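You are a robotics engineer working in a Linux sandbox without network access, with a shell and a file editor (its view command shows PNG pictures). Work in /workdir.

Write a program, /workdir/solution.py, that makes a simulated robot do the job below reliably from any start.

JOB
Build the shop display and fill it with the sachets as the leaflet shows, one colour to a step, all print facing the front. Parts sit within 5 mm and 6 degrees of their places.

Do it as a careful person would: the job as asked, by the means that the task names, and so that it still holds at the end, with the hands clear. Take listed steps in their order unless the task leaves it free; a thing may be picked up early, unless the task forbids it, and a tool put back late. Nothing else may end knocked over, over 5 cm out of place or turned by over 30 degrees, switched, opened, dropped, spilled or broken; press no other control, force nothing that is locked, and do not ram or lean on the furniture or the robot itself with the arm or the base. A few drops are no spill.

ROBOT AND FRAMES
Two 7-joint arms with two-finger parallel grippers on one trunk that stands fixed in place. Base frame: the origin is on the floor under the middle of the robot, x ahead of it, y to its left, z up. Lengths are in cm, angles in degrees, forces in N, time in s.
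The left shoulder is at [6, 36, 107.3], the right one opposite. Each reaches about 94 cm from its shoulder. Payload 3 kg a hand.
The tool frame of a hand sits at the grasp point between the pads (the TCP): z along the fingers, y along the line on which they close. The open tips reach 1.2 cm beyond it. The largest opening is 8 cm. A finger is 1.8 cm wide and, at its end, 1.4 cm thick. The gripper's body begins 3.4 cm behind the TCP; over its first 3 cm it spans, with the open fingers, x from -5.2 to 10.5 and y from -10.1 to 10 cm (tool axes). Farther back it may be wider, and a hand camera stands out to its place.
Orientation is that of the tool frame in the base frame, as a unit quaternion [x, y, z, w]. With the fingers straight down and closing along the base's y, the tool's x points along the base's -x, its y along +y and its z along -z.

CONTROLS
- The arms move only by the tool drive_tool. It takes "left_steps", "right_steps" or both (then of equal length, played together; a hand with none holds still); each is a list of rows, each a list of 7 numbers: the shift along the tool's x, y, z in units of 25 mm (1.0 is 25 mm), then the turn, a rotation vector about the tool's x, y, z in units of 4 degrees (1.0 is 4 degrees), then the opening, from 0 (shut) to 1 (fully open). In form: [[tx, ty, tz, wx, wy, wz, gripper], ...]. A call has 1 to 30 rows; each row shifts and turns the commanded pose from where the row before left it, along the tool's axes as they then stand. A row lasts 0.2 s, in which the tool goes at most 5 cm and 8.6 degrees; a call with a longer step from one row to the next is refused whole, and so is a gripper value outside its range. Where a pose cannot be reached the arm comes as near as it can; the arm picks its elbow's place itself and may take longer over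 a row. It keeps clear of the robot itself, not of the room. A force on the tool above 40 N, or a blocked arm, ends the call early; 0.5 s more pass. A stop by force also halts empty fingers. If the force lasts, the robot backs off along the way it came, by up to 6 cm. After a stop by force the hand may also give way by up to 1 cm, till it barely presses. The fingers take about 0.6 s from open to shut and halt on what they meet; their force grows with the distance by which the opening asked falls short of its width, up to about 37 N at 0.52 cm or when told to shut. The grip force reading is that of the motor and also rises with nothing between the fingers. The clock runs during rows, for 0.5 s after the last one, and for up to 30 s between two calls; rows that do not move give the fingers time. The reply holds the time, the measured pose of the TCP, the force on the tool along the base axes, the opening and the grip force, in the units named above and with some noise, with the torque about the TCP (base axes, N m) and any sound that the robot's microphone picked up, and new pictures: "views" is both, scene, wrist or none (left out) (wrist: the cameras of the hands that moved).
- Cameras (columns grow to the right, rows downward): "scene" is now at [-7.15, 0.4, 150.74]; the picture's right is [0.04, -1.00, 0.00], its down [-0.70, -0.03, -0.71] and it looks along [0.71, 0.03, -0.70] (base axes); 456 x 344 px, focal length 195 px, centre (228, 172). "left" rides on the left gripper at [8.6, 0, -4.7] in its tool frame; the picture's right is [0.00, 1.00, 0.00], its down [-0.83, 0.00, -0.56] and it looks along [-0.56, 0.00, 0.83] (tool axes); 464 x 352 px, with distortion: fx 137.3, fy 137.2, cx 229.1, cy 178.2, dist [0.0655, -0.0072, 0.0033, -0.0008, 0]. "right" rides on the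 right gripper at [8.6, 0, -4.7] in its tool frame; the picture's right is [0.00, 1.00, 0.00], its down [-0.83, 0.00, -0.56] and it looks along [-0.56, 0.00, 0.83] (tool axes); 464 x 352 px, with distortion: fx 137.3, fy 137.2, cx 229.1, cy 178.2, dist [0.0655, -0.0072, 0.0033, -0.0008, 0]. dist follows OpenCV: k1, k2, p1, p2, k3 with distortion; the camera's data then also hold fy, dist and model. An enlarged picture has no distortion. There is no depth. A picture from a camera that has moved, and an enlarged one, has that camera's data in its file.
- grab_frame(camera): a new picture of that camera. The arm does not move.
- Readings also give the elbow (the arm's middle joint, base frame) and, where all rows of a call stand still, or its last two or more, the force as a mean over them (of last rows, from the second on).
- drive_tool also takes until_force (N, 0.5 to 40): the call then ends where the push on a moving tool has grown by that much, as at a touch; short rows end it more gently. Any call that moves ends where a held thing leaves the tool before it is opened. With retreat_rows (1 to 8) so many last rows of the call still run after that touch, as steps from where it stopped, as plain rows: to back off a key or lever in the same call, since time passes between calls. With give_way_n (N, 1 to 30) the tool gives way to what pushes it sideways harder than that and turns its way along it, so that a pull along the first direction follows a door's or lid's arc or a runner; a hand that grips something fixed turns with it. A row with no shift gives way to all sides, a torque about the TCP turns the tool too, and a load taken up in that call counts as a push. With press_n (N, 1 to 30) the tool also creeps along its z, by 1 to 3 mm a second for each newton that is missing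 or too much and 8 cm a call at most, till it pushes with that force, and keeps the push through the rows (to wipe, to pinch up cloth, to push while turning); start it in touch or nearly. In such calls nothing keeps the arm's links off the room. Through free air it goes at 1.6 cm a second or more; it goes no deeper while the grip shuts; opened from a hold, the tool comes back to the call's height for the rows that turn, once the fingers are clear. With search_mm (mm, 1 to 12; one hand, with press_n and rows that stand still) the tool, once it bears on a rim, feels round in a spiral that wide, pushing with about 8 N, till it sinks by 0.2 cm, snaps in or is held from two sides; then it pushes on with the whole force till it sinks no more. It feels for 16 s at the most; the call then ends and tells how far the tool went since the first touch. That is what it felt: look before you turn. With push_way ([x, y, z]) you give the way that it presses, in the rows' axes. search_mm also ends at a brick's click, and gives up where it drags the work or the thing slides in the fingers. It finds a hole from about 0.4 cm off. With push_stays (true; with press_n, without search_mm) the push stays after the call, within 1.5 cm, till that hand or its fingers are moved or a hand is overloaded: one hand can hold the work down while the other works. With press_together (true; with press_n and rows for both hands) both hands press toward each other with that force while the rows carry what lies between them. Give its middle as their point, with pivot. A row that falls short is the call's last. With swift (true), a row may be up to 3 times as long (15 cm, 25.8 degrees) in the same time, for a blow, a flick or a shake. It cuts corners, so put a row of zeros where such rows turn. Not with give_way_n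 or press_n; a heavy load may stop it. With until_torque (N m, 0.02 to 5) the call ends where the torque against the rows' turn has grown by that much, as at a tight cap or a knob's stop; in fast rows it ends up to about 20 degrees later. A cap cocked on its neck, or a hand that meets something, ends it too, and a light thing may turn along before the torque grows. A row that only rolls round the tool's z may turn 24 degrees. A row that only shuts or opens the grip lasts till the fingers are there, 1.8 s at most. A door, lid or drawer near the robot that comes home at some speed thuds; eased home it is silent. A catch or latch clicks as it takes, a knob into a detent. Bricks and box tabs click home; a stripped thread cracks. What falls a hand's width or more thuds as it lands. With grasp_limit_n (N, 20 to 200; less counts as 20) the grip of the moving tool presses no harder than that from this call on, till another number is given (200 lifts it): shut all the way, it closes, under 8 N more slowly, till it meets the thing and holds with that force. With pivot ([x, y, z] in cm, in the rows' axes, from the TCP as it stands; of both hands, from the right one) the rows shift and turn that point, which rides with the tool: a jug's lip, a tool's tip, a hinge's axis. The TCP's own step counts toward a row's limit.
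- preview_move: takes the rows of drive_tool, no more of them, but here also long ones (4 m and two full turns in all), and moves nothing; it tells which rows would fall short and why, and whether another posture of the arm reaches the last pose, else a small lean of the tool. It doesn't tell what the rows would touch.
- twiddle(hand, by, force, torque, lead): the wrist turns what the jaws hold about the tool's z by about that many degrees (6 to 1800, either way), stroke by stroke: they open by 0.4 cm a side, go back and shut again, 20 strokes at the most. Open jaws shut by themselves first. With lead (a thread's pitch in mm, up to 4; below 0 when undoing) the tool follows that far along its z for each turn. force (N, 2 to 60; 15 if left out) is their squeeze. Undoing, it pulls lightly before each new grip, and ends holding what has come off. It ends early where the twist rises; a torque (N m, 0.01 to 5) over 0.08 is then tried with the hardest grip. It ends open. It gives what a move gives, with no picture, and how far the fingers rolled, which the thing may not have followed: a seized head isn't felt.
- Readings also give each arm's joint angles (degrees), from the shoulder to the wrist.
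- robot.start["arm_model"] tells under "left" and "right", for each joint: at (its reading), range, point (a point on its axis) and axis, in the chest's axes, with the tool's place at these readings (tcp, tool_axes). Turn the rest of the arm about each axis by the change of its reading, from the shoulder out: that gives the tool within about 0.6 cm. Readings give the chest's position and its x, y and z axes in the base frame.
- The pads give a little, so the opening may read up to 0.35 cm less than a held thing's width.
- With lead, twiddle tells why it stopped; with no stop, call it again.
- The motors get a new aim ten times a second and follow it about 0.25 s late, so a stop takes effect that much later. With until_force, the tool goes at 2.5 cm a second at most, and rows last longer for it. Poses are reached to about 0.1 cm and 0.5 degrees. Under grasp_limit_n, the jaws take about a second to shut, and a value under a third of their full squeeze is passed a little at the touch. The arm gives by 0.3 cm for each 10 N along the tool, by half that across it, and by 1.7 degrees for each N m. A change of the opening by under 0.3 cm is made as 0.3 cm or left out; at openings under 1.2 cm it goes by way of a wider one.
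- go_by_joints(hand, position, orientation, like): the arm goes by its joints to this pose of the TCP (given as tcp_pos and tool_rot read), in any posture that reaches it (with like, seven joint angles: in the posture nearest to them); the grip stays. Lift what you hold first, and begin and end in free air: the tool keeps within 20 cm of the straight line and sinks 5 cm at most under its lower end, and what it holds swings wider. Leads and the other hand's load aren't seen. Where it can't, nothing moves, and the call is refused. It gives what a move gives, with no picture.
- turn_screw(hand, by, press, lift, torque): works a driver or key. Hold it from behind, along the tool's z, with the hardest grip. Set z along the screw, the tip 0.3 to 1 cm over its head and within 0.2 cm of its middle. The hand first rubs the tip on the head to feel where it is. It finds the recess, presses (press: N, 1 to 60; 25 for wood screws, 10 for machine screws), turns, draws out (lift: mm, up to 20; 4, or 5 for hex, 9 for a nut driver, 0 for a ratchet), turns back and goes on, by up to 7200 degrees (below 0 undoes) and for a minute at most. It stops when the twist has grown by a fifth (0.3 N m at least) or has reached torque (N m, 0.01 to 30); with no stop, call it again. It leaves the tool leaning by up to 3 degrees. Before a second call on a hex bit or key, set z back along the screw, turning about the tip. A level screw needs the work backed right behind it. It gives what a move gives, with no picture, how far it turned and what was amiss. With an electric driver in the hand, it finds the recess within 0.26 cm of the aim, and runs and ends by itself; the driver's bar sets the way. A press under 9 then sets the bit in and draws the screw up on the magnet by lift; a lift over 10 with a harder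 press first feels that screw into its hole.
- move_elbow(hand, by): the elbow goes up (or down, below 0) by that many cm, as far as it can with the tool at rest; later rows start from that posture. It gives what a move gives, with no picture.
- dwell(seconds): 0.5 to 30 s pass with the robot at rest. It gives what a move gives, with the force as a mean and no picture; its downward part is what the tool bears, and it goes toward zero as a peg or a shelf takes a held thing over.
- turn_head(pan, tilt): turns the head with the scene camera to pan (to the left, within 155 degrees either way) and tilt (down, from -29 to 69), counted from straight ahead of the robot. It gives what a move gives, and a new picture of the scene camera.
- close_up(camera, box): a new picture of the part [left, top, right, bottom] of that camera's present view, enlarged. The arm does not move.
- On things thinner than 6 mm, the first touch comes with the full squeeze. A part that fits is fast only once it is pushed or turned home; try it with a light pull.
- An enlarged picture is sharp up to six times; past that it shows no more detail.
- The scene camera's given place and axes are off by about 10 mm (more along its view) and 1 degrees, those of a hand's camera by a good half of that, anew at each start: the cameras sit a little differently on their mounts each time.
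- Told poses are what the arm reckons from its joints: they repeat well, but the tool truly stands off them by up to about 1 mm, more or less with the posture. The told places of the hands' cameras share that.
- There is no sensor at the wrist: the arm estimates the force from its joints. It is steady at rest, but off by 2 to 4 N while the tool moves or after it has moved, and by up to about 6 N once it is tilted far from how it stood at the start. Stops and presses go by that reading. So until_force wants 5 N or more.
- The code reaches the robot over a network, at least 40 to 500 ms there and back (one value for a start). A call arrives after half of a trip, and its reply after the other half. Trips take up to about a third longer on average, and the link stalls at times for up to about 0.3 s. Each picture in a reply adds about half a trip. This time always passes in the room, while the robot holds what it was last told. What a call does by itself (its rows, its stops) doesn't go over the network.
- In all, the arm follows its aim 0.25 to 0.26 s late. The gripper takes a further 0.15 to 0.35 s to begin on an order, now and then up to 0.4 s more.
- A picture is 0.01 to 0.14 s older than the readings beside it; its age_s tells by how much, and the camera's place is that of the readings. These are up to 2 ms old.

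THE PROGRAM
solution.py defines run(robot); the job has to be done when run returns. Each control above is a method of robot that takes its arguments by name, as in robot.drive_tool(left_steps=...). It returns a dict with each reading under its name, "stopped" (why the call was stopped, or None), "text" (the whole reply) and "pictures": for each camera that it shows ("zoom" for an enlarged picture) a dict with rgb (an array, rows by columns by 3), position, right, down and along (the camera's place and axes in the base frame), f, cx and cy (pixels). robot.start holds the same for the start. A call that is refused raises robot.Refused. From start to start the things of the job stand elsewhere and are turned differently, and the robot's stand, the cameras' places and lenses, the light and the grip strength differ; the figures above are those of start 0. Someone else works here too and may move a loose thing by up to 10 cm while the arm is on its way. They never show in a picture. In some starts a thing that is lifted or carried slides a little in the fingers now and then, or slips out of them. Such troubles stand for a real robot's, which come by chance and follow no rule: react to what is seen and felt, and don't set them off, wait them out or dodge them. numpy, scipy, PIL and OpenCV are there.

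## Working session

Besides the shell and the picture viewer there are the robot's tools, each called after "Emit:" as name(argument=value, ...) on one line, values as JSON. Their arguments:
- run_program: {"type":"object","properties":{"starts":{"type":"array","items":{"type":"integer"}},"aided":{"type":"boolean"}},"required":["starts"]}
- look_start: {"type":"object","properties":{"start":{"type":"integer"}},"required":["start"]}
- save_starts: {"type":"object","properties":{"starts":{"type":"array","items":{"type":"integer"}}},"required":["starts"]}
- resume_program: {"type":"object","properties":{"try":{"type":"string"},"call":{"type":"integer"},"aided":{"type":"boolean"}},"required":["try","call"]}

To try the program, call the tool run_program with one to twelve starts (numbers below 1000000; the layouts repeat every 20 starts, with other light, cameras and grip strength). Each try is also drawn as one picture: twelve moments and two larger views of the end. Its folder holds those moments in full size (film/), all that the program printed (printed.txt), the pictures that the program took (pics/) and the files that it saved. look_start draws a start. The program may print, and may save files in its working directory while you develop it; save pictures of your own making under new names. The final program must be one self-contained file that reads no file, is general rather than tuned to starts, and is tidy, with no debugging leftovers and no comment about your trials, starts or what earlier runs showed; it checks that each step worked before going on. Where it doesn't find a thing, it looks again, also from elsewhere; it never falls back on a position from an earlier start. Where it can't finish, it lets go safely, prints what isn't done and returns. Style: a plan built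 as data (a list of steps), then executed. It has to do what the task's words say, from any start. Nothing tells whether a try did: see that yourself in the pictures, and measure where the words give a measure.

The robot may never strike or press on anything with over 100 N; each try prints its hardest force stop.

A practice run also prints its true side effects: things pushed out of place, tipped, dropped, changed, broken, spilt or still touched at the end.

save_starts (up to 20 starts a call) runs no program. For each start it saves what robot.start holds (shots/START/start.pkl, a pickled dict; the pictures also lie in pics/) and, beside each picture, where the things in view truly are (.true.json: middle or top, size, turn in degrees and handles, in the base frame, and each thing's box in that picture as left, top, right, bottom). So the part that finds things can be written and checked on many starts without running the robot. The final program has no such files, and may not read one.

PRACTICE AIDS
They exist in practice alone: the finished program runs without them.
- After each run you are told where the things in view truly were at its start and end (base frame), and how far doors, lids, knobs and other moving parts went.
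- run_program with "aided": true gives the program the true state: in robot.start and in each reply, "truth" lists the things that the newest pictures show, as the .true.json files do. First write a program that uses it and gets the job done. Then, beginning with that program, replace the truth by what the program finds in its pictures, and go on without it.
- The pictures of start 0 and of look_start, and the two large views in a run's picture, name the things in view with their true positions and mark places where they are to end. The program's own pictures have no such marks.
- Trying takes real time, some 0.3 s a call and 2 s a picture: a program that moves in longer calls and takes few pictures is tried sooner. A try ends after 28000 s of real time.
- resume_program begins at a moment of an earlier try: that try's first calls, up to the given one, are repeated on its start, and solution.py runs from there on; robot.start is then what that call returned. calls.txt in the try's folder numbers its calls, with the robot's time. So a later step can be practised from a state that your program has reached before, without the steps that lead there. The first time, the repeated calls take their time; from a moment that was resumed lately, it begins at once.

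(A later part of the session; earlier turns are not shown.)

View /workdir/pics/m.png

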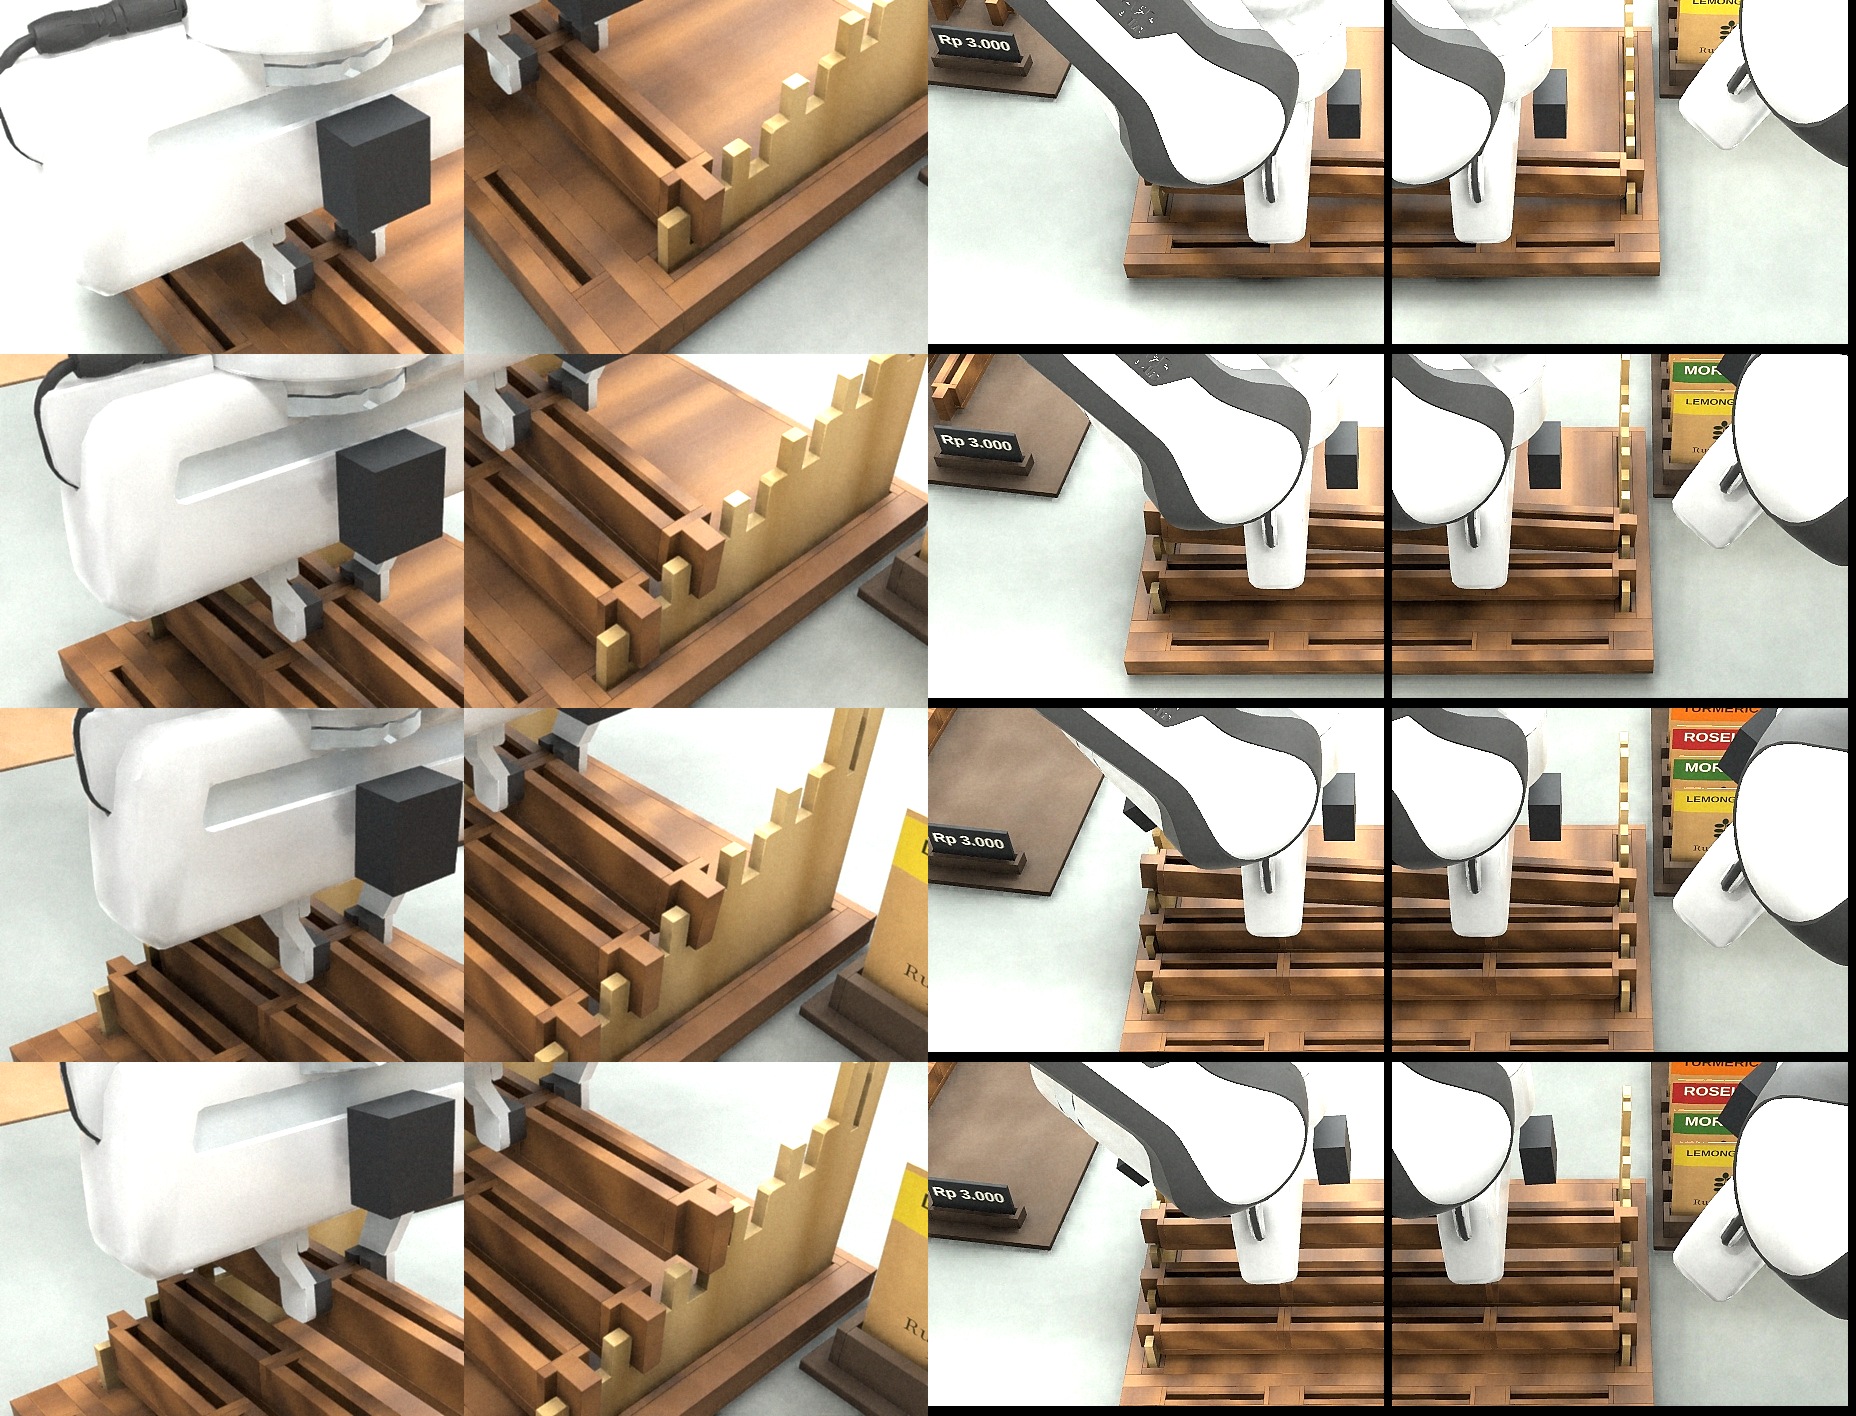

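```bash
cd /workdir && cmp solution.py /tmp/solution_035.py && echo same; wc -l solution.py src/*.py; diff -ru /tmp/src_035 src --exclude=__pycache__ | head -200
```

```text
same
  2018 solution.py
   215 src/a_model.py
   297 src/b_vision.py
    97 src/b_where.py
   235 src/c_robot.py
   103 src/d_grips.py
    73 src/dev.py
   148 src/e_bench.py
   318 src/f_finder.py
   611 src/g_builder.py
    43 src/h_plan.py
    67 src/z_debug.py
  4225 total
diff -ru '--exclude=__pycache__' /tmp/src_035/d_grips.py src/d_grips.py
--- /tmp/src_035/d_grips.py	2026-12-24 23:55:17.553452962 +0000
+++ src/d_grips.py	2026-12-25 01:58:20.673220702 +0000
@@ -94,10 +94,10 @@
             @ turn(x=raised * per_cm) @ shift(0, half) @ inverse(frame))
 
 
-def way_into_slot(kind, wiggle):
+def way_into_slot(kind, wiggle, lead):
     """Poses of a part, from its goal, that lead into the slot: one corner, then the other, each feeling to and fro."""
     feel, back = [wiggle, -wiggle] if wiggle else [], -0.1 - wiggle / 2
-    way = ([(0.25, -0.3, 0.7), (0.25, 0.15, 0.7)] + [(0.25, 0.2, 0.7, each) for each in feel]
-           + [(0.25, 0.4, 0.7), (back, 0.4, 0.7), (back, 0.45, 0.3)] + [(back, 0.45, 0.2, 0, each) for each in feel]
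+    way = ([(lead, -0.3, 0.7), (lead, 0.15, 0.7)] + [(lead, 0.2, 0.7, each) for each in feel]
+           + [(lead, 0.4, 0.7), (back, 0.4, 0.7), (back, 0.45, 0.3)] + [(back, 0.45, 0.2, 0, each) for each in feel]
            + [(-0.1, 0.45, 0), (0, 0.7, 0)])
     return [shift(z=mouth) @ by_corner(kind, *each) for mouth in MOUTHS[kind] for each in way]
diff -ru '--exclude=__pycache__' /tmp/src_035/g_builder.py src/g_builder.py
--- /tmp/src_035/g_builder.py	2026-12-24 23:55:17.553800703 +0000
+++ src/g_builder.py	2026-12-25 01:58:20.671902540 +0000
@@ -15,7 +15,7 @@
         for _ in range(5):
             self.locate(arm, carrier)
             way = place - carrier.pose[:3, 3]
-            if np.linalg.norm(way) < 1.5:
+            if abs(way[0]) < 1.5 and abs(way[1]) < 3:
                 return
             if carrier is self.base:
                 arm.opening, hold = OPEN, shift(TAG_X, 0, 1.6) @ turn(y=-28) @ shift(0.9, 0, TIP) @ DOWN
@@ -449,11 +449,11 @@
         above = shift(z=MOUTHS[part.kind][0] + 1.3)
         self.travel(arm, self.goal(place) @ above @ inverse(arm.in_hand))
         self.watch(arm.partner, self.goal(place) @ inverse(arm.in_hand))
-        for wiggle in (0, 0.12, 0.2, 0.3, 0.4):
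+        for wiggle, lead in ((0, 0.25), (0.12, 0.05), (0.2, 0.25), (0.2, -0.1), (0.3, 0.1), (0.4, 0.3)):
             if support(self.look_at_display(arm, part), part, self.scene) < least_support:
                 raise Trouble(f"the {part} does not hang in the hand as it should")
             goal, to_tool = self.goal(place), inverse(arm.in_hand)
-            way = [goal @ pose @ to_tool for pose in way_into_slot(part.kind, wiggle)]
+            way = [goal @ pose @ to_tool for pose in way_into_slot(part.kind, wiggle, lead)]
             arm.move(way[0], way[0], step=0.3, angle=2)
             foot = arm.in_hand[:3, 3]
             error = shift(*np.clip(carry(way[0], foot) - carry(arm.pose, foot), -0.2, 0.2) * 0.7)
@@ -464,6 +464,7 @@
                 dlog("seat", ps(inverse(goal) @ part.pose), arm.force)  #D
                 if part.pose[2, 3] - goal[2, 3] < 0.22 + wiggle / 2:
                     return
+            [self.cameras.shoot(c, carry(goal, [(0, s * 9.6, 2)]), 2.5) for c in (arm.partner.name, "scene") for s in (1, -1)]; dsnap("stuck")  #D
             arm.move(shift(z=(goal @ above)[2, 3] - part.pose[2, 3]) @ arm.aim, step=0.5)
             arm.glide(goal @ above @ to_tool)
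         raise Trouble(f"the {part} does not go into its slot")
diff -ru '--exclude=__pycache__' /tmp/src_035/h_plan.py src/h_plan.py
--- /tmp/src_035/h_plan.py	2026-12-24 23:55:17.553783183 +0000
+++ src/h_plan.py	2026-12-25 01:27:17.592275529 +0000
@@ -22,6 +22,7 @@
     ("slide the rack back", Builder.slide_rack_back, ()),
     ("set in the price tag", Builder.install, (("tag", 1), "black")),
     ("set in the steeping tag", Builder.install, (("tag", -1), "white")),
+    ("draw the hands back", Builder.clear_hands, ()),
     *[(f"straighten the {colour} sachets", Builder.straighten, (step, (0.25,), (-0.5, 1.2)))
       for step, colour in enumerate(STEP_COLOURS)],
     ("check the display", Builder.check_display, ()),
```

```bash
cd /workdir && cat src/d_grips.py && sed -n 425,480p src/g_builder.py && cat src/h_plan.py && cat att.py /tmp/c.py
```

```text
# ---------------------------------------------------------------------------- grips

THICKNESS = {"side": 0.6, "sachet": 0.3, "header": 0.4, "tag": 0.4}
IN_HAND = np.array([0.25, 0, 0.25, 0, 2.5, 0])  # the play of a part between the pads
SACHET_GRIP = shift(z=10.0) @ turn(z=90) @ DOWN


class Pinch:
    """A way to close the fingers on a part; the frame is in the part's, in the middle of what the pads cover."""

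    def __init__(self, frame, depth, width, cost):
        self.frame, self.depth, self.width, self.cost = frame, depth, width, cost
        self.tool, self.shallow = self.skewed(0), depth < 0.8

    def skewed(self, skew):
        """The tool's pose where the fingers meet a plate askew, to square it as they shut."""
        return self.frame @ turn(x=skew) @ shift(z=self.depth / 2 * np.cos(np.radians(skew)) - TIP)

    def span(self, skew):
        return self.depth * abs(np.sin(np.radians(skew))) + self.width / np.cos(np.radians(skew))


class Grip:
    """A planned grip: the tool's poses on the way in, and the part's pose in the hand afterward."""

    def __init__(self, arm, way_in, opening, widths, in_hand, way_out=None, ready=True, free=np.inf):
        self.arm, self.way_in, self.opening = arm, way_in, opening
        self.widths, self.in_hand, self.way_out = widths, in_hand, way_out
        self.ready = ready  # whether the part can go straight to its place in this grip
        self.free = free  # the fingers' clearance on their way in


def rim_of(part):
    """Where fingers may reach round a part: a point, the way in, the closing axis and the width there."""
    x, y, z = np.eye(3)
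    both = (1, -1)
    if part.kind == "rail":
        places = list(itertools.product(np.arange(-7.5, 7.6, 1.5), both))
        return ([((0, along, 1.4 + 1.4 * s), -s * z, x, 2.2) for along, s in places]
                + [((1.1 * s, along, 1.4), -s * x, z, 2.8) for along, s in places]
                + [((0, 9.4 * s, 1.4), -s * y, axis, width) for s in both for axis, width in ((x, 2.2), (z, 2.8))])
    if part.kind == "side":
        teeth = [(notch - SIDE_X - 1.0, floor + 1.8) for notch, floor in STEPS]
        return ([((along, 0, 0), z, y, 0.6) for along in range(-8, 9, 2)]
                + [((9, 0, up), -x, y, 0.6) for up in range(1, 12, 2)]
                + [((-9, 0, 1.2), x, y, 0.6), ((7.5, 0, 12.8), -z, y, 0.6)]
                + [((along - 0.5, 0, top - 0.9), -z, y, 0.6) for along, top in teeth[1:]]
                + [((along, 0.3 * s, top / 2), -s * y, z, top) for along, top in teeth[:3] for s in both])
    (_, half, height), width = part.high, THICKNESS[part.kind]
    across = np.linspace(1 - half, half - 1, 2 * int(half / 2) + 1)
    ups = np.linspace(1, height - 1, int(height / 2) + 1)
    rim = ([((0, along, height * (1 + s) / 2), -s * z, x, width) for along in across for s in both]
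           + [((0, half * s, up), -s * y, x, width) for up in ups for s in both])
    if part.kind == "tag":
        rim += [((0.2 * s, along, 2.1), -s * x, z, 4.2) for along in (-2, 0, 2) for s in both]
        rim += [((0.2 * s, 0, up), -s * x, y, 7.0) for up in (0.8, 2.1, 3.4) for s in both]
        rim += [((0, 0, 2.1 + 2.1 * s), -s * z, y, 7.0) for s in both]
    return rim


def pinches_of(part):
    """All the ways to pinch a part that keep the rest of the hand off it, the steadiest first."""
    pinches, body = [], Thing(part.kind, np.eye(4), part.colour)
    for point, inward, axis, width in rim_of(part):
        extent = abs((part.high - part.low) @ inward)
        if extent > 2:
            reaches = [(depth, slant, shift()) for depth in (2.0, 1.35, 0.9) for slant in range(-60, 61, 20)]
        else:  # round the edges of a plate, where no corner of a finger may stand out beyond its far face
            reaches = [(extent - 0.1, slant, shift(slant / 40, 0, -abs(slant) / 65)) for slant in (-20, 0, 20)]
        for (depth, slant, offset), sign in itertools.product(reaches, (1, -1)):
            frame = frame_at(point + depth / 2 * inward, sign * axis, inward) @ offset @ turn(y=slant)
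            lever = np.linalg.norm(np.cross(frame[:3, 3] - part.middle, frame[:3, 2]))
            pinch = Pinch(frame, depth, width, lever / 10 + abs(slant) / 80 + (2 - depth) ** 2 / 2)
            if clearance(hand_at(pinch.tool, width + 0.6), body) > 0.2:
                pinches.append(pinch)
    return sorted(pinches, key=lambda pinch: pinch.cost)


def hands_apart(first, first_width, second, second_width, margin=0.8):
    """Whether two hands can hold a part at once, and each of them come and go."""
    return all(clearance(hand_at(first @ shift(z=-a), min(first_width + 2, OPEN)),
                         hand_at(second @ shift(z=-b), min(second_width + 2, OPEN))) > margin
               for a, b in ((0, 0), (4, 0), (0, 4)))


def by_corner(kind, along, down, raised, first=0.0, second=0.0):
    """A part's pose from where its first lower corner is, how much higher the second, and how far each is across."""
    half = {"side": 9.0, "rail": 9.4, "sachet": 4.1, "header": 9.4, "tag": 3.5}[kind]
    frame = turn(z=90) if kind == "side" else np.eye(4)
    per_cm = np.degrees(1 / (2 * half))
    return (frame @ shift(first, along - half, -down) @ turn(z=(first - second) * per_cm)
            @ turn(x=raised * per_cm) @ shift(0, half) @ inverse(frame))


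def way_into_slot(kind, wiggle, lead):
    """Poses of a part, from its goal, that lead into the slot: one corner, then the other, each feeling to and fro."""
    feel, back = [wiggle, -wiggle] if wiggle else [], -0.1 - wiggle / 2
    way = ([(lead, -0.3, 0.7), (lead, 0.15, 0.7)] + [(lead, 0.2, 0.7, each) for each in feel]
           + [(lead, 0.4, 0.7), (back, 0.4, 0.7), (back, 0.45, 0.3)] + [(back, 0.45, 0.2, 0, each) for each in feel]
           + [(-0.1, 0.45, 0), (0, 0.7, 0)])
    return [shift(z=mouth) @ by_corner(kind, *each) for mouth in MOUTHS[kind] for each in way]

    def fit_display(self, arm, part, shots):
        """The part is fitted from where it is expected and from the best of a wider search; the better one counts."""
        group, results = [thing for thing in self.group(self.base) if thing is not part], []
        spread, frame = (IN_HAND, arm.pose) if arm.held else (np.array(SEATED[part.kind]), part.pose)
        expected = part.pose
        plays = [Play(group, 0.3 * FLAT)] + [Play([each], SEATED[each.kind]) for each in group[1:]]
        plays += [ShotPlay([shot], [size] * 3 + [0.1] * 3) for shot, size in zip(shots, (0.15, 0.03))]
        fit(shots, group, plays, self.scene, (0.3, 0.1))
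        for reach in (0, 2):
            part.pose = expected
            if reach:
                seek(shots, Play([part], reach * spread, frame), self.scene, 2.5)
            fit(shots, [part], [Play([part], spread, frame)], self.scene, (0.2, 0.1) if reach else (0.4, 0.2, 0.1))
            results.append((evidence(shots, part, self.scene) - 2 * reach, part.pose))
        part.pose = max(results, key=lambda result: result[0])[1]
        fit(shots, group + [part], plays + [Play([part], spread, frame)], self.scene)
        dlog("inhand" if arm.held else "let go", ps(inverse(expected) @ part.pose), [round(r[0]) for r in results], [round(support([s], part, self.scene), 2) for s in shots], dtruth(part), dtruth(self.base))  #D
        if arm.held:
            arm.in_hand = inverse(arm.pose) @ part.pose

    def insert(self, arm, place, least_support):
        """Feels the held part into its slot, down to the floor of that."""
        part = arm.held
        above = shift(z=MOUTHS[part.kind][0] + 1.3)
        self.travel(arm, self.goal(place) @ above @ inverse(arm.in_hand))
        self.watch(arm.partner, self.goal(place) @ inverse(arm.in_hand))
        for wiggle, lead in ((0, 0.25), (0.12, 0.05), (0.2, 0.25), (0.2, -0.1), (0.3, 0.1), (0.4, 0.3)):
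            if support(self.look_at_display(arm, part), part, self.scene) < least_support:
                raise Trouble(f"the {part} does not hang in the hand as it should")
            goal, to_tool = self.goal(place), inverse(arm.in_hand)
            way = [goal @ pose @ to_tool for pose in way_into_slot(part.kind, wiggle, lead)]
            arm.move(way[0], way[0], step=0.3, angle=2)
            foot = arm.in_hand[:3, 3]
            error = shift(*np.clip(carry(way[0], foot) - carry(arm.pose, foot), -0.2, 0.2) * 0.7)
            free = arm.move(*(error @ pose for pose in way[1:]), step=0.15, angle=1.2, until_force=9 + 8 * wiggle)
            dlog("entry", part, wiggle, free, part.pose[2, 3] - goal[2, 3], error[:3, 3], arm.force)  #D
            if free or part.pose[2, 3] - goal[2, 3] < MOUTHS[part.kind][-1] - 0.5:
                arm.move(error @ goal @ shift(z=-0.2) @ to_tool, step=0.25, until_force=12)
                dlog("seat", ps(inverse(goal) @ part.pose), arm.force)  #D
                if part.pose[2, 3] - goal[2, 3] < 0.22 + wiggle / 2:
                    return
            [self.cameras.shoot(c, carry(goal, [(0, s * 9.6, 2)]), 2.5) for c in (arm.partner.name, "scene") for s in (1, -1)]; dsnap("stuck")  #D
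            arm.move(shift(z=(goal @ above)[2, 3] - part.pose[2, 3]) @ arm.aim, step=0.5)
            arm.glide(goal @ above @ to_tool)
        raise Trouble(f"the {part} does not go into its slot")

    def let_go(self, arm, place):
        """Opens the hand, takes it up and checks that the part stands in its place."""
        part, arm.held, width = arm.held, None, arm.width
        if part.kind == "sachet":  # it takes its rail to the middle, and settles between the barely opened fingers
            astray = (inverse(self.base.pose) @ self.goal(place))[1, 3] - place[2] * POCKET_Y
            arm.move(shift(*(0.05 - astray) * self.base.pose[:3, 1]) @ arm.aim, step=0.15)
            arm.set_opening(THICKNESS["sachet"] + 0.2)
        arm.set_opening(min(width + 1.1, OPEN))
        part.pose = self.goal(place)


# ---------------------------------------------------------------------------- the plan

HANDS = {1: "left", -1: "right"}
PLAN = [
    ("find the base, the rack and the tray", Builder.survey, ()),
    ("calibrate the left camera", Builder.calibrate, ("left",)),
    ("calibrate the head camera", Builder.calibrate_head, ()),
    ("find the rails and the tags", Builder.read_tray, ()),
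    ("calibrate the right camera", Builder.calibrate, ("right",)),
    ("tell the sachets' colours", Builder.read_rack, ()),
    ("draw the base within reach", Builder.draw_base_near, ()),
    *[(f"set in the {HANDS[side]} side", Builder.install, (("side", side),)) for side in HANDS],
    *[(f"set in rail {step + 1}", Builder.install, (("rail", step),)) for step in range(len(STEPS))],
    *[each for step, colour in enumerate(STEP_COLOURS) for each in (
        (f"set in the left {colour} sachet", Builder.install, (("sachet", step, 1), colour)),
        (f"set in the right {colour} sachet", Builder.install, (("sachet", step, -1), colour)),
        (f"rest the {colour} sachets forward", Builder.straighten, (step, (0.4, -0.3), (-0.62, -0.3))))],
    ("draw the header within reach", Builder.draw_rack_near, ()),
    ("set in the header", Builder.install, (("header",),)),
    ("slide the rack back", Builder.slide_rack_back, ()),
    ("set in the price tag", Builder.install, (("tag", 1), "black")),
    ("set in the steeping tag", Builder.install, (("tag", -1), "white")),
    ("draw the hands back", Builder.clear_hands, ()),
    *[(f"straighten the {colour} sachets", Builder.straighten, (step, (0.25,), (-0.5, 1.2)))
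      for step, colour in enumerate(STEP_COLOURS)],
    ("check the display", Builder.check_display, ()),
    ("take the hands clear", Builder.clear_hands, ()),
]


def run(robot):
    builder = Builder(robot)
    for number, (_, action, arguments) in enumerate(PLAN):
        if dskip(number): continue  #D
        if not builder.carry_out(action, arguments):
            builder.lost.clear()
            builder.carry_out(Builder.give_up, ())
            print("Not done:", PLAN[number][0]); return  #D
            print("Not done:", "; ".join(name for name, _, _ in PLAN[number:]))
            return
    print("The display is built and filled.")
import re,glob,collections,sys
for f in sorted(glob.glob(f'runs/{sys.argv[1]}/log.txt')):
    out=[];n=0
    for l in open(f):
        if '] entry' in l: n+=1
        m=re.search(r"\] placed \('(\w+)'",l)
        if m: out.append(f"{m[1][:2]}{n}" if n>1 else '.'); n=0
    print(f[5:-8],' '.join(out))
import re,sys
for r in sys.argv[1:]:
    out=''
    for l in open(f'/workdir/runs/{r}/log.txt'):
        if 'STEP' in l and 'rail ' in l: out+='\n'+l.split('set in')[-1].strip()+': '
        m=re.search(r's(\d+)\] entry rail (\S+) (\w)\w+ (\S+)',l)
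        if m: out+=f' | s{m[1]} w{m[2]} {m[3]}'
        m=re.search(r'\] seat \[([^\]]*)\]',l)
        if m and out: v=list(map(float,m[1].split())); out+=f' {v[0]:.2f},{v[1]:.2f},{v[2]:.1f},{v[5]:.1f}'
        m=re.search(r'\] inhand \[([^\]]*)\]',l)
        if m and out: out+=f' t{float(m[1].split()[3]):.0f}'
        if 'TROUBLE' in l: out+=' TR'
    print(r,out.replace('0.','.'))
```

```bash
cd /workdir && cat src/a_model.py && cat src/c_robot.py
```

```text
"""Builds the stepped shop display from its leaflet and fills it with the sachets.

Every thing is modelled as a few coloured boxes. The model is fitted to the edges in the
pictures before each grip, before each insertion and after each release.
Lengths are in cm, angles in degrees, poses are 4 x 4 matrices in the robot's base frame.
"""
import itertools

import cv2
import numpy as np
from numpy.linalg import inv as inverse
from scipy.ndimage import gaussian_filter1d, maximum_filter1d
from scipy.optimize import linear_sum_assignment
from scipy.spatial import KDTree
from scipy.spatial.transform import Rotation

# ---------------------------------------------------------------------------- poses


def shift(x=0.0, y=0.0, z=0.0):
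    pose = np.eye(4)
    pose[:3, 3] = x, y, z
    return pose


def turn(x=0.0, y=0.0, z=0.0):
    """A turn given as a rotation vector in degrees."""
    pose = np.eye(4)
    pose[:3, :3] = cv2.Rodrigues(np.radians([x, y, z]))[0]
    return pose


def carry(pose, points):
    return np.asarray(points, float) @ pose[:3, :3].T + pose[:3, 3]


def turn_of(pose):
    return Rotation.from_matrix(pose[:3, :3]).as_rotvec(degrees=True)


def yaw_of(pose):
    return np.degrees(np.arctan2(pose[1, 0] - pose[0, 1], pose[0, 0] + pose[1, 1]))


def gap(a, b, point=(0, 0, 0)):
    """Distance (at a point of the frame) and angle between two poses."""
    return (np.linalg.norm(carry(a, point) - carry(b, point)),
            np.linalg.norm(turn_of(inverse(a) @ b)))


def unit(vectors):
    return vectors / (np.linalg.norm(vectors, axis=-1, keepdims=True) + 1e-9)


def frame_at(point, y_axis, z_axis):
    pose = shift(*point)
    pose[:3, :3] = np.c_[np.cross(y_axis, z_axis), y_axis, z_axis]
    return pose


def leaning(angle):
    """A plate leaning toward the front in its slot."""
    return shift(z=1) @ turn(y=-angle) @ shift(z=-1)


# ---------------------------------------------------------------------------- the kit

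TABLE = 72.0
FLOOR = 0.6  # a tray's top and the bottom of every slot, over the table
COLOURS = {
    "table": (135, 138, 133), "wood": (124, 88, 61), "tray": (68, 54, 45), "slot": (40, 27, 18),
    "ply": (162, 135, 91), "kraft": (203, 158, 98), "banner": (48, 105, 66),
    "green": (60, 150, 65), "red": (210, 48, 60), "yellow": (245, 215, 50),
    "blue": (48, 88, 195), "orange": (255, 135, 40), "white": (250, 250, 245),
    "black": (58, 60, 68), "pad": (12, 12, 12), "robot": (140, 140, 140),
}
CARRIERS = ("base", "rack", "tray")
STEPS = [(-5.87 + 3.0 * k, 2.0 + 1.6 * k) for k in range(5)]  # notch in the display: x, height
SIDE_X, SIDE_Y = 1.5, 9.8
POCKET_Y = 4.7
TAG_X, TAG_Y = -10.1, 5.0
HEADER_X, HEADER_Z = 9.0, 7.4
TONGUE = 2.0  # the header's foot hangs this far under its shoulders, between the sides
RACK = [(3.6 * row, side * POCKET_Y) for row in range(-2, 3) for side in (1, -1)]
RACK_SIDES = [(1.3, -13.6), (1.3, -18.0)]
RACK_HEADER = (15.3, -1.3)
TRAY_TAGS = [(-12.17, 5.5), (-12.17, -5.5)]
STEP_COLOURS = ("green", "red", "yellow", "blue", "orange")  # from the front, as on the leaflet
MOUTHS = {  # how far over its place a part meets each rim that it has to pass
    "side": (1.4,), "rail": (1.8,), "sachet": (2.2,), "header": (5.4, 3.4, 2.0), "tag": (1.4,),
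}
FLAT = np.array([1, 1, 0, 0, 0, 2.5])  # the play of a thing that slides on the table
SEATED = {  # the play of a part in its slot
    "side": (0.06, 0.02, 0.02, 1.5, 0.05, 0.1), "rail": (0.04, 0.1, 0.03, 0.1, 0.8, 0.15),
    "sachet": (0.03, 0.08, 0.02, 0.1, 2.5, 0.2), "header": (0.03, 0.15, 0.02, 0.05, 1.5, 0.1),
    "tag": (0.04, 0.07, 0.02, 0.1, 2.0, 0.2),
}


def box(x, y, z, colour):
    """A box from three ranges; a single number stands for a range of plus and minus that."""
    ranges = [(-r, r) if np.isscalar(r) else sorted(r) for r in (x, y, z)]
    return np.array(ranges, float).T, colour


def around(middle, half=0.0005):
    """A range; by default only as thick as a print."""
    return middle - half, middle + half


def side_boxes():
    outline = []
    for x, height in STEPS:
        x -= SIDE_X
        outline += [(x - 0.54, height + 1.8), (x + 0.54, height), (x + 1.47, height + 1.8)]
    x = HEADER_X - SIDE_X
    outline += [(x - 0.25, 12.8), (x + 0.25, HEADER_Z + TONGUE), (9.0, 12.8)]
    starts = [-9.0] + [end for end, _ in outline]
    return [box((start, end), 0.3, (0, top), "ply") for start, (end, top) in zip(starts, outline)]


def boxes_of(kind, colour):
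    """The boxes of a thing; its frame is at the middle of its foot, with the front toward -x."""
    both = (1, -1)
    if kind == "base":
        return ([box(11.75, 11.8, (0, 2), "wood")]
                + [box(around(SIDE_X, 9.08), around(s * SIDE_Y, 0.4), around(2), "slot") for s in both]
                + [box(around(TAG_X, 0.27), around(s * TAG_Y, 3.58), around(2), "slot") for s in both])
    if kind == "rack":
        return ([box((-9.08, 19.75), (-19.7, 10.1), (0, FLOOR), "tray")]
                + [box(around(x, 1.08), 9.35, (FLOOR, 2.6), "tray") for x, _ in RACK[::2]]
                + [box(around(x, 9.45), around(y, 0.9), (FLOOR, 2.0), "tray") for x, y in RACK_SIDES]
                + [box(around(RACK_HEADER[0], 0.8), around(RACK_HEADER[1], 10.6), (FLOOR, 2.6), "tray")])
    if kind == "tray":
        return ([box(14.5, 12.5, (0, FLOOR), "tray")]
                + [box(around(x, 0.7), around(y, 3.97), (FLOOR, 1.8), "tray") for x, y in TRAY_TAGS])
    if kind == "side":
        return side_boxes()
    if kind == "rail":
        return ([box(1.1, 9.4, (0, 2.8), "wood"), box(0.49, 10.7, (0, 2.8), "wood")]
                + [box(0.27, around(s * POCKET_Y, 4.22), around(2.8), "slot") for s in both])
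    if kind == "sachet":
        return [box(0.05, 4.1, (0, 10.42), "kraft"), box(around(-0.05), 4.1, (7.82, 10.14), colour)]
    if kind == "header":
        return [box(0.2, 9.38, (0, TONGUE), "kraft"), box(0.2, 10.7, (TONGUE, 18), "kraft"),
                box(around(-0.2), 10.25, (12.5, 17.5), "banner")]
    return [box(0.2, 3.5, (0, 4.2), colour)]


class Thing:
    """A rigid thing made of boxes, with sample points along the edges of these."""

    def __init__(self, kind, pose=None, colour=None, boxes=None):
        self.kind, self.pose = kind, pose
        self.dress(colour, boxes)

    def dress(self, colour, boxes=None):
        boxes = boxes or boxes_of(self.kind, colour)
        self.colour = colour
        self.boxes = np.array([limits for limits, _ in boxes])
        self.colours = np.array([COLOURS[name] for _, name in boxes], float)
        self.low, self.high = self.boxes[:, 0].min(0), self.boxes[:, 1].max(0)
        self.middle = (self.low + self.high) / 2
        self.radius = np.linalg.norm(self.high - self.low) / 2
        self.corners = np.array([c for limits in self.boxes for c in itertools.product(*limits.T)])
        if self.kind != "obstacle":
            self.points, self.axes = self.edge_samples()

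    def edge_samples(self):
        samples = []
        for limits, axis in itertools.product(self.boxes, range(3)):
            size = limits[1] - limits[0]
            if size[axis] < 0.35:
                continue
            count = int(np.clip(3.2 * np.sqrt(size[axis]), 2, 16))
            places = [limits[:, k] if size[k] > 0.02 else [limits[:, k].mean()] for k in range(3)]
            places[axis] = limits[0, axis] + size[axis] * (np.arange(count) + 0.75) / (count + 0.5)
            samples += [(*point, axis) for point in itertools.product(*places)]
        samples = np.unique(np.round(samples, 3), axis=0)
        return samples[:, :3], samples[:, 3].astype(int)

    @property
    def centre(self):
        return carry(self.pose, self.middle)

    def flips(self):
        """The half turns about its middle that leave a part's outline as it is, after no turn at all."""
        turns = [(0, 0, 0)] + ([] if self.kind == "side" else list(180 * np.eye(3)))
        return [shift(*self.middle) @ turn(*each) @ shift(*-self.middle) for each in turns]

    def __str__(self):
        return f"{self.colour} {self.kind}" if self.colour else self.kind


def outline(*things):
    return np.concatenate([carry(t.pose, list(itertools.product(*zip(t.low, t.high)))) for t in things])


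def clearance(a, b):
    """How far apart two things are at least; below 0 they overlap."""
    apart = np.linalg.norm(a.centre - b.centre) - a.radius - b.radius
    if apart > 3:
        return apart
    first, second = a.pose[:3, :3].T, b.pose[:3, :3].T
    crossed = np.cross(first[:, None], second[None]).reshape(9, 3)
    axes = np.r_[first, second, unit(crossed[np.linalg.norm(crossed, axis=1) > 0.01])]
    middles = [carry(t.pose, t.boxes.mean(1)) @ axes.T for t in (a, b)]
    halves = [(t.boxes[:, 1] - t.boxes[:, 0]) / 2 @ np.abs(axes @ t.pose[:3, :3]).T for t in (a, b)]
    return (np.abs(middles[0][:, None] - middles[1]) - halves[0][:, None] - halves[1]).max(2).min()


def room(thing, others):
    """The least clearance of a thing from the table and from other things."""
    over_table = carry(thing.pose, thing.corners)[:, 2].min() - TABLE
    return min([over_table] + [clearance(thing, o) for o in others if o is not thing and o.pose is not None])


# ---------------------------------------------------------------------------- the robot

DOWN = turn(y=180)  # fingers down, closing along y, the camera on the near side
OPEN = 8.0
EMPTY = 0.05  # under this opening nothing is between the fingers
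TIP = 1.25


class Trouble(Exception):
    """A step did not work out and has to be tried anew."""


class Lost(Trouble):
    """A part is no longer where it was thought to be."""

    def __init__(self, part, how):
        super().__init__(f"the {part} {how}")
        self.part = part


def hand_boxes(opening, margin=0.0):
    half = opening / 2
    boxes = [box(2.3, 10.1, (-5.5, -3.4), "robot"), box(3.15, 10.4, (-12.0, -5.5), "robot"),
             box((-5.2, -2.5), 2.6, (-10.5, -4.8), "robot"), box((3.0, 7.5), 0.8, (-10.5, -6.2), "robot"),
             box((7.2, 10.8), 1.6, (-7.5, -3.8), "robot"), box(5.0, 5.0, (-27.0, -10.5), "robot")]
    for side in (1, -1):
        boxes += [box(0.9, (side * half, side * (half + 1.45)), (-0.9, TIP), "robot"),
                  box(1.0, (side * (half + 0.6), side * (half + 2.0)), (-2.1, -0.9), "robot"),
                  box(1.05, (side * (half + 0.6), side * (half + 2.6)), (-3.4, -2.1), "robot")]
    return [(limits + [[-margin], [margin]], colour) for limits, colour in boxes]


def hand_at(pose, opening, margin=0.0):
    """The hand as a thing; with a margin, as what it may hide from a camera."""
    return Thing("obstacle", pose, boxes=hand_boxes(opening, margin))


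def fingertips(pose, opening):
    """The sharp edges of the rubber pads, as the hand's own camera sees them."""
    half = opening / 2
    tips = Thing("fingertips", pose, boxes=[
        box(0.86, (side * (half + inner), side * (half + outer)), (back, 1.06), colour) for side in (1, -1)
        for inner, outer, back, colour in ((0.25, 1.0, -0.5, "pad"), (1.0, 1.4, -1.5, "robot"))])
    keep = (np.abs(np.abs(tips.points[:, 1]) - half - 0.7) < 0.35) & (tips.points[:, 2] > -0.55)
    tips.points, tips.axes = np.repeat(tips.points[keep], 3, axis=0), np.repeat(tips.axes[keep], 3)
    return tips


def limb(start, end, radius):
    along = unit(end - start)
    pose = frame_at(start, unit(np.cross(along, (0.01, 0.02, 1))), along)
    return Thing("obstacle", pose, boxes=[box(radius, radius, (-radius, np.linalg.norm(end - start)), "robot")])


def lean_of(pose):
    """The angle of a tool's fingers from straight down."""
    return np.degrees(np.arccos(np.clip(-pose[2, 2], -1, 1)))


class Arm:
    """One arm: its readings, its commanded pose, and moves given as poses in the base frame."""

    def __init__(self, robot, name):
        self.robot, self.name = robot, name
        self.side = 1 if name == "left" else -1
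        start = robot.start
        self.shoulder = np.add(start["chest position"], start["arm_model"][name]["point"][0])
        self.partner = self.held = self.in_hand = None
        self.read(start)
        self.aim, self.opening = self.pose, OPEN
        picture = start["pictures"][name]
        self.camera = inverse(self.pose) @ Shot(picture, name, {}, []).told

    def read(self, reply):
        pose = shift(*reply[f"{self.name}_tcp_pos"])
        pose[:3, :3] = Rotation.from_quat(reply[f"{self.name}_tool_rot"]).as_matrix()
        self.stands_at(pose)
        self.width = reply[f"{self.name}_width"]
        self.force = np.array(reply[f"{self.name}_wrist_force"])
        self.joints = np.array(reply[f"{self.name}_joint angles"])
        self.elbow = np.array(reply[f"{self.name}_elbow"])

    def stands_at(self, pose):
        self.pose = pose
        if self.held:
            self.held.pose = pose @ self.in_hand

    def outline(self):
        wrist = carry(self.pose, (0, 0, -20.7))
        return [hand_at(self.pose, self.width, 0.25), limb(self.shoulder, self.elbow, 8), limb(self.elbow, wrist, 8)]

    def bearing(self, pose):
        x, y, _ = carry(pose, (0, 0, -20.7)) - self.shoulder
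        return np.degrees(np.arctan2(y, x))

    def split(self, pose):
        """A tool pose as its lean and its yaw, the yaw counted the way the last joint can go."""
        upright = pose @ DOWN
        middle = self.bearing(pose) - 45 * self.side
        yaw = (yaw_of(upright) - middle + 180) % 360 - 180 + middle
        return turn_of(upright @ turn(z=-yaw)), yaw

    def stretch(self, pose):
        """The distance from the shoulder to the wrist that a tool pose takes; 71.9 is the most."""
        x, y, z = carry(inverse(pose), self.shoulder)
        return np.hypot(np.hypot(x, y) - 8.8, z + 20.7)

    def strain(self, pose):
        """How near a tool pose is to the limits of the arm; from 1 on it is taken as out of reach."""
        bearing, lean = self.bearing(pose), lean_of(pose)
        twist = abs(self.split(pose)[1] - bearing + 45 * self.side)
        inward = -(turn(z=-bearing) @ pose)[0, 2]
        return max(abs(self.stretch(pose) - 47.5) / 23, (twist + 0.5 * lean) / 155, lean / 105, inward / 0.85)

    def drawn_in(self, pose, stretch=68.0):
        """The nearest pose with the same orientation that the arm reaches with ease."""
        while self.stretch(pose) > stretch:
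            pose = shift(*carry(turn(z=self.bearing(pose)), (-0.5, 0, 0))) @ pose
        while self.stretch(pose) < 24:
            pose = shift(0.5) @ pose
        return pose

    def viewing(self, target, yaw, slant, distance, lean=0.0):
        """The tool pose at which the hand's camera sees a point from a distance, slanting from straight above."""
        eye = carry(shift(*target) @ turn(z=yaw) @ turn(y=-slant), (0, 0, distance))
        tool = turn(z=yaw) @ turn(y=-lean) @ DOWN
        return shift(*eye - (tool @ self.camera)[:3, 3]) @ tool

    def between(self, start, end, step, angle=8.0):
        """Poses from start (left out) to end, at most a step and an angle apart."""
        (lean0, yaw0), (lean1, yaw1) = self.split(start), self.split(end)
        way = end[:3, 3] - start[:3, 3]
        turning = abs(yaw1 - yaw0) + np.linalg.norm(lean1 - lean0)
        count = int(np.ceil(max(np.linalg.norm(way) / step, turning / angle, 1)))
        return [shift(*start[:3, 3] + part * way) @ turn(*lean0 + part * (lean1 - lean0))
                @ turn(z=yaw0 + part * (yaw1 - yaw0)) @ DOWN for part in np.arange(1, count + 1) / count]

    def path(self, poses, step, angle=8.0):
        return [pose for start, end in zip([self.aim] + poses, poses) for pose in self.between(start, end, step, angle)]

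    def rows(self, poses):
        moves = [inverse(start) @ end for start, end in zip([self.aim] + poses, poses)]
        return [[*map(float, move[:3, 3] / 2.5), *map(float, turn_of(move) / 4), float(self.opening / OPEN)]
                for move in moves]

    def can_follow(self, poses):
        reply = self.robot.preview_move(**{f"{self.name}_steps": self.rows(self.path(poses, 20, 30))[:30]})
        dlog("preview", {k: v for k, v in reply.items() if k not in ("text", "truth", "pictures", "stopped")})  #D
        return not reply.get(f"{self.name} hand would fall short")

    def move(self, *poses, step=3.0, angle=8.0, **options):
        """Drives through poses in straight lines. Returns whether nothing stopped the tool."""
        path = self.path(list(poses), step, angle)
        for first in range(0, len(path), 30):
            stage = path[first:first + 30]
            reply = self.robot.drive_tool(**{f"{self.name}_steps": self.rows(stage)}, **options)
            self.read(reply)
            dmove(self, stage[-1], reply, options)  #D
            ended = reply["stopped"] or any("out of reach" in key for key in reply)
            self.aim = self.pose if ended else stage[-1]
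            for arm in (self, self.partner):
                if arm.held and (reply[f"{arm.name}_width"] < EMPTY or "left the tool" in (reply["stopped"] or "")):
                    part, arm.held = arm.held, None
                    arm.read(reply)
                    raise Lost(part, "slipped out of the fingers")
            if ended:
                return not reply["stopped"]
        return True

    def glide(self, *poses, step=3.0):
        """Moves through free air, and makes sure that the tool has arrived."""
        for _ in range(3):
            if not self.move(*poses, poses[-1], step=step):
                raise Trouble(f"the {self.name} hand met something on its way")
            distance, angle = gap(self.pose, self.aim)
            if distance < 0.25 and angle < 1.0:
                self.aim = shift(*0.3 * (self.pose[:3, 3] - self.aim[:3, 3])) @ self.aim
                return
            self.aim, poses = self.pose, poses[-1:]
            if distance > 2:
                break
        if distance > 0.6 or angle > 2.5:
            raise Trouble(f"the {self.name} hand does not reach its place")

    def set_opening(self, opening, **options):
        self.opening = opening
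        self.move(self.aim, self.aim, **options)

    def wound_up(self):
        """Whether the elbow has strayed far from its place over the line from shoulder to wrist."""
        return abs(self.joints[0] + self.side * self.bearing(self.pose)) > 70 or abs(self.joints[2]) > 65

    def swing_to(self, pose):
        """Goes to a pose in free air by the joints, and ends with the elbow up."""
        facing = -self.side * self.bearing(pose)
        orientation = Rotation.from_matrix(pose[:3, :3]).as_quat().tolist()
        self.read(self.robot.go_by_joints(hand=self.name, position=pose[:3, 3].tolist(), orientation=orientation,
                                          like=[facing, 0, 0, 125, 0, 55, facing]))
        self.aim = self.pose
        dlog("unwound", self.name, self.joints)  #D


class Cameras:
    """Takes enlarged pictures of given places, and keeps what is known of the cameras' mounts."""

    def __init__(self, robot, arms):
        self.robot, self.arms = robot, arms
        self.mounts = {name: np.eye(4) for name in ("scene", "left", "right")}
        self.lenses = dict(robot.start["pictures"])

    def turn_head(self, pan, tilt):
        self.lenses["scene"] = self.robot.turn_head(pan=pan, tilt=tilt)["pictures"]["scene"]

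    def shoot(self, camera, points, margin=2.0):
        """A picture that holds the points with a margin round them, as far as the camera sees them."""
        lens, arm = self.lenses[camera], self.arms.get(camera)
        pose = arm.pose @ arm.camera if arm else Shot(lens, camera, self.mounts, []).pose
        points = (np.reshape(points, (-1, 1, 3)) + margin * np.r_[np.eye(3), -np.eye(3)]).reshape(-1, 3)
        local = carry(inverse(pose), points)
        local = np.clip(local / np.maximum(local[:, 2:], 0.5), (-1.4, -1.1, 1), (1.4, 1.1, 1))
        matrix = np.array([[lens["f"], 0, lens["cx"]], [0, lens.get("fy", lens["f"]), lens["cy"]], [0, 0, 1]])
        distortion = np.array(lens.get("dist", np.zeros(5)))
        pixels = cv2.projectPoints(local, np.zeros(3), np.zeros(3), matrix, distortion)[0][:, 0]
        full = np.array(lens["rgb"].shape[1::-1])
        half = full * np.clip((np.ptp(pixels, axis=0) / full).max(), 1 / 6, 0.8) / 2
        middle = np.clip((pixels.min(0) + pixels.max(0)) / 2, half, full - half)
        picture = self.robot.close_up(camera=camera, box=[int(v) for v in np.r_[middle - half, middle + half]])
        shot = Shot(picture["pictures"]["zoom"], camera, self.mounts, [])
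        if arm:
            arm.stands_at(shot.told @ inverse(arm.camera))
        shot.robot_parts = [part for each in self.arms.values() for part in each.outline()]
        dshot(shot, picture)  #D
        return shot
```

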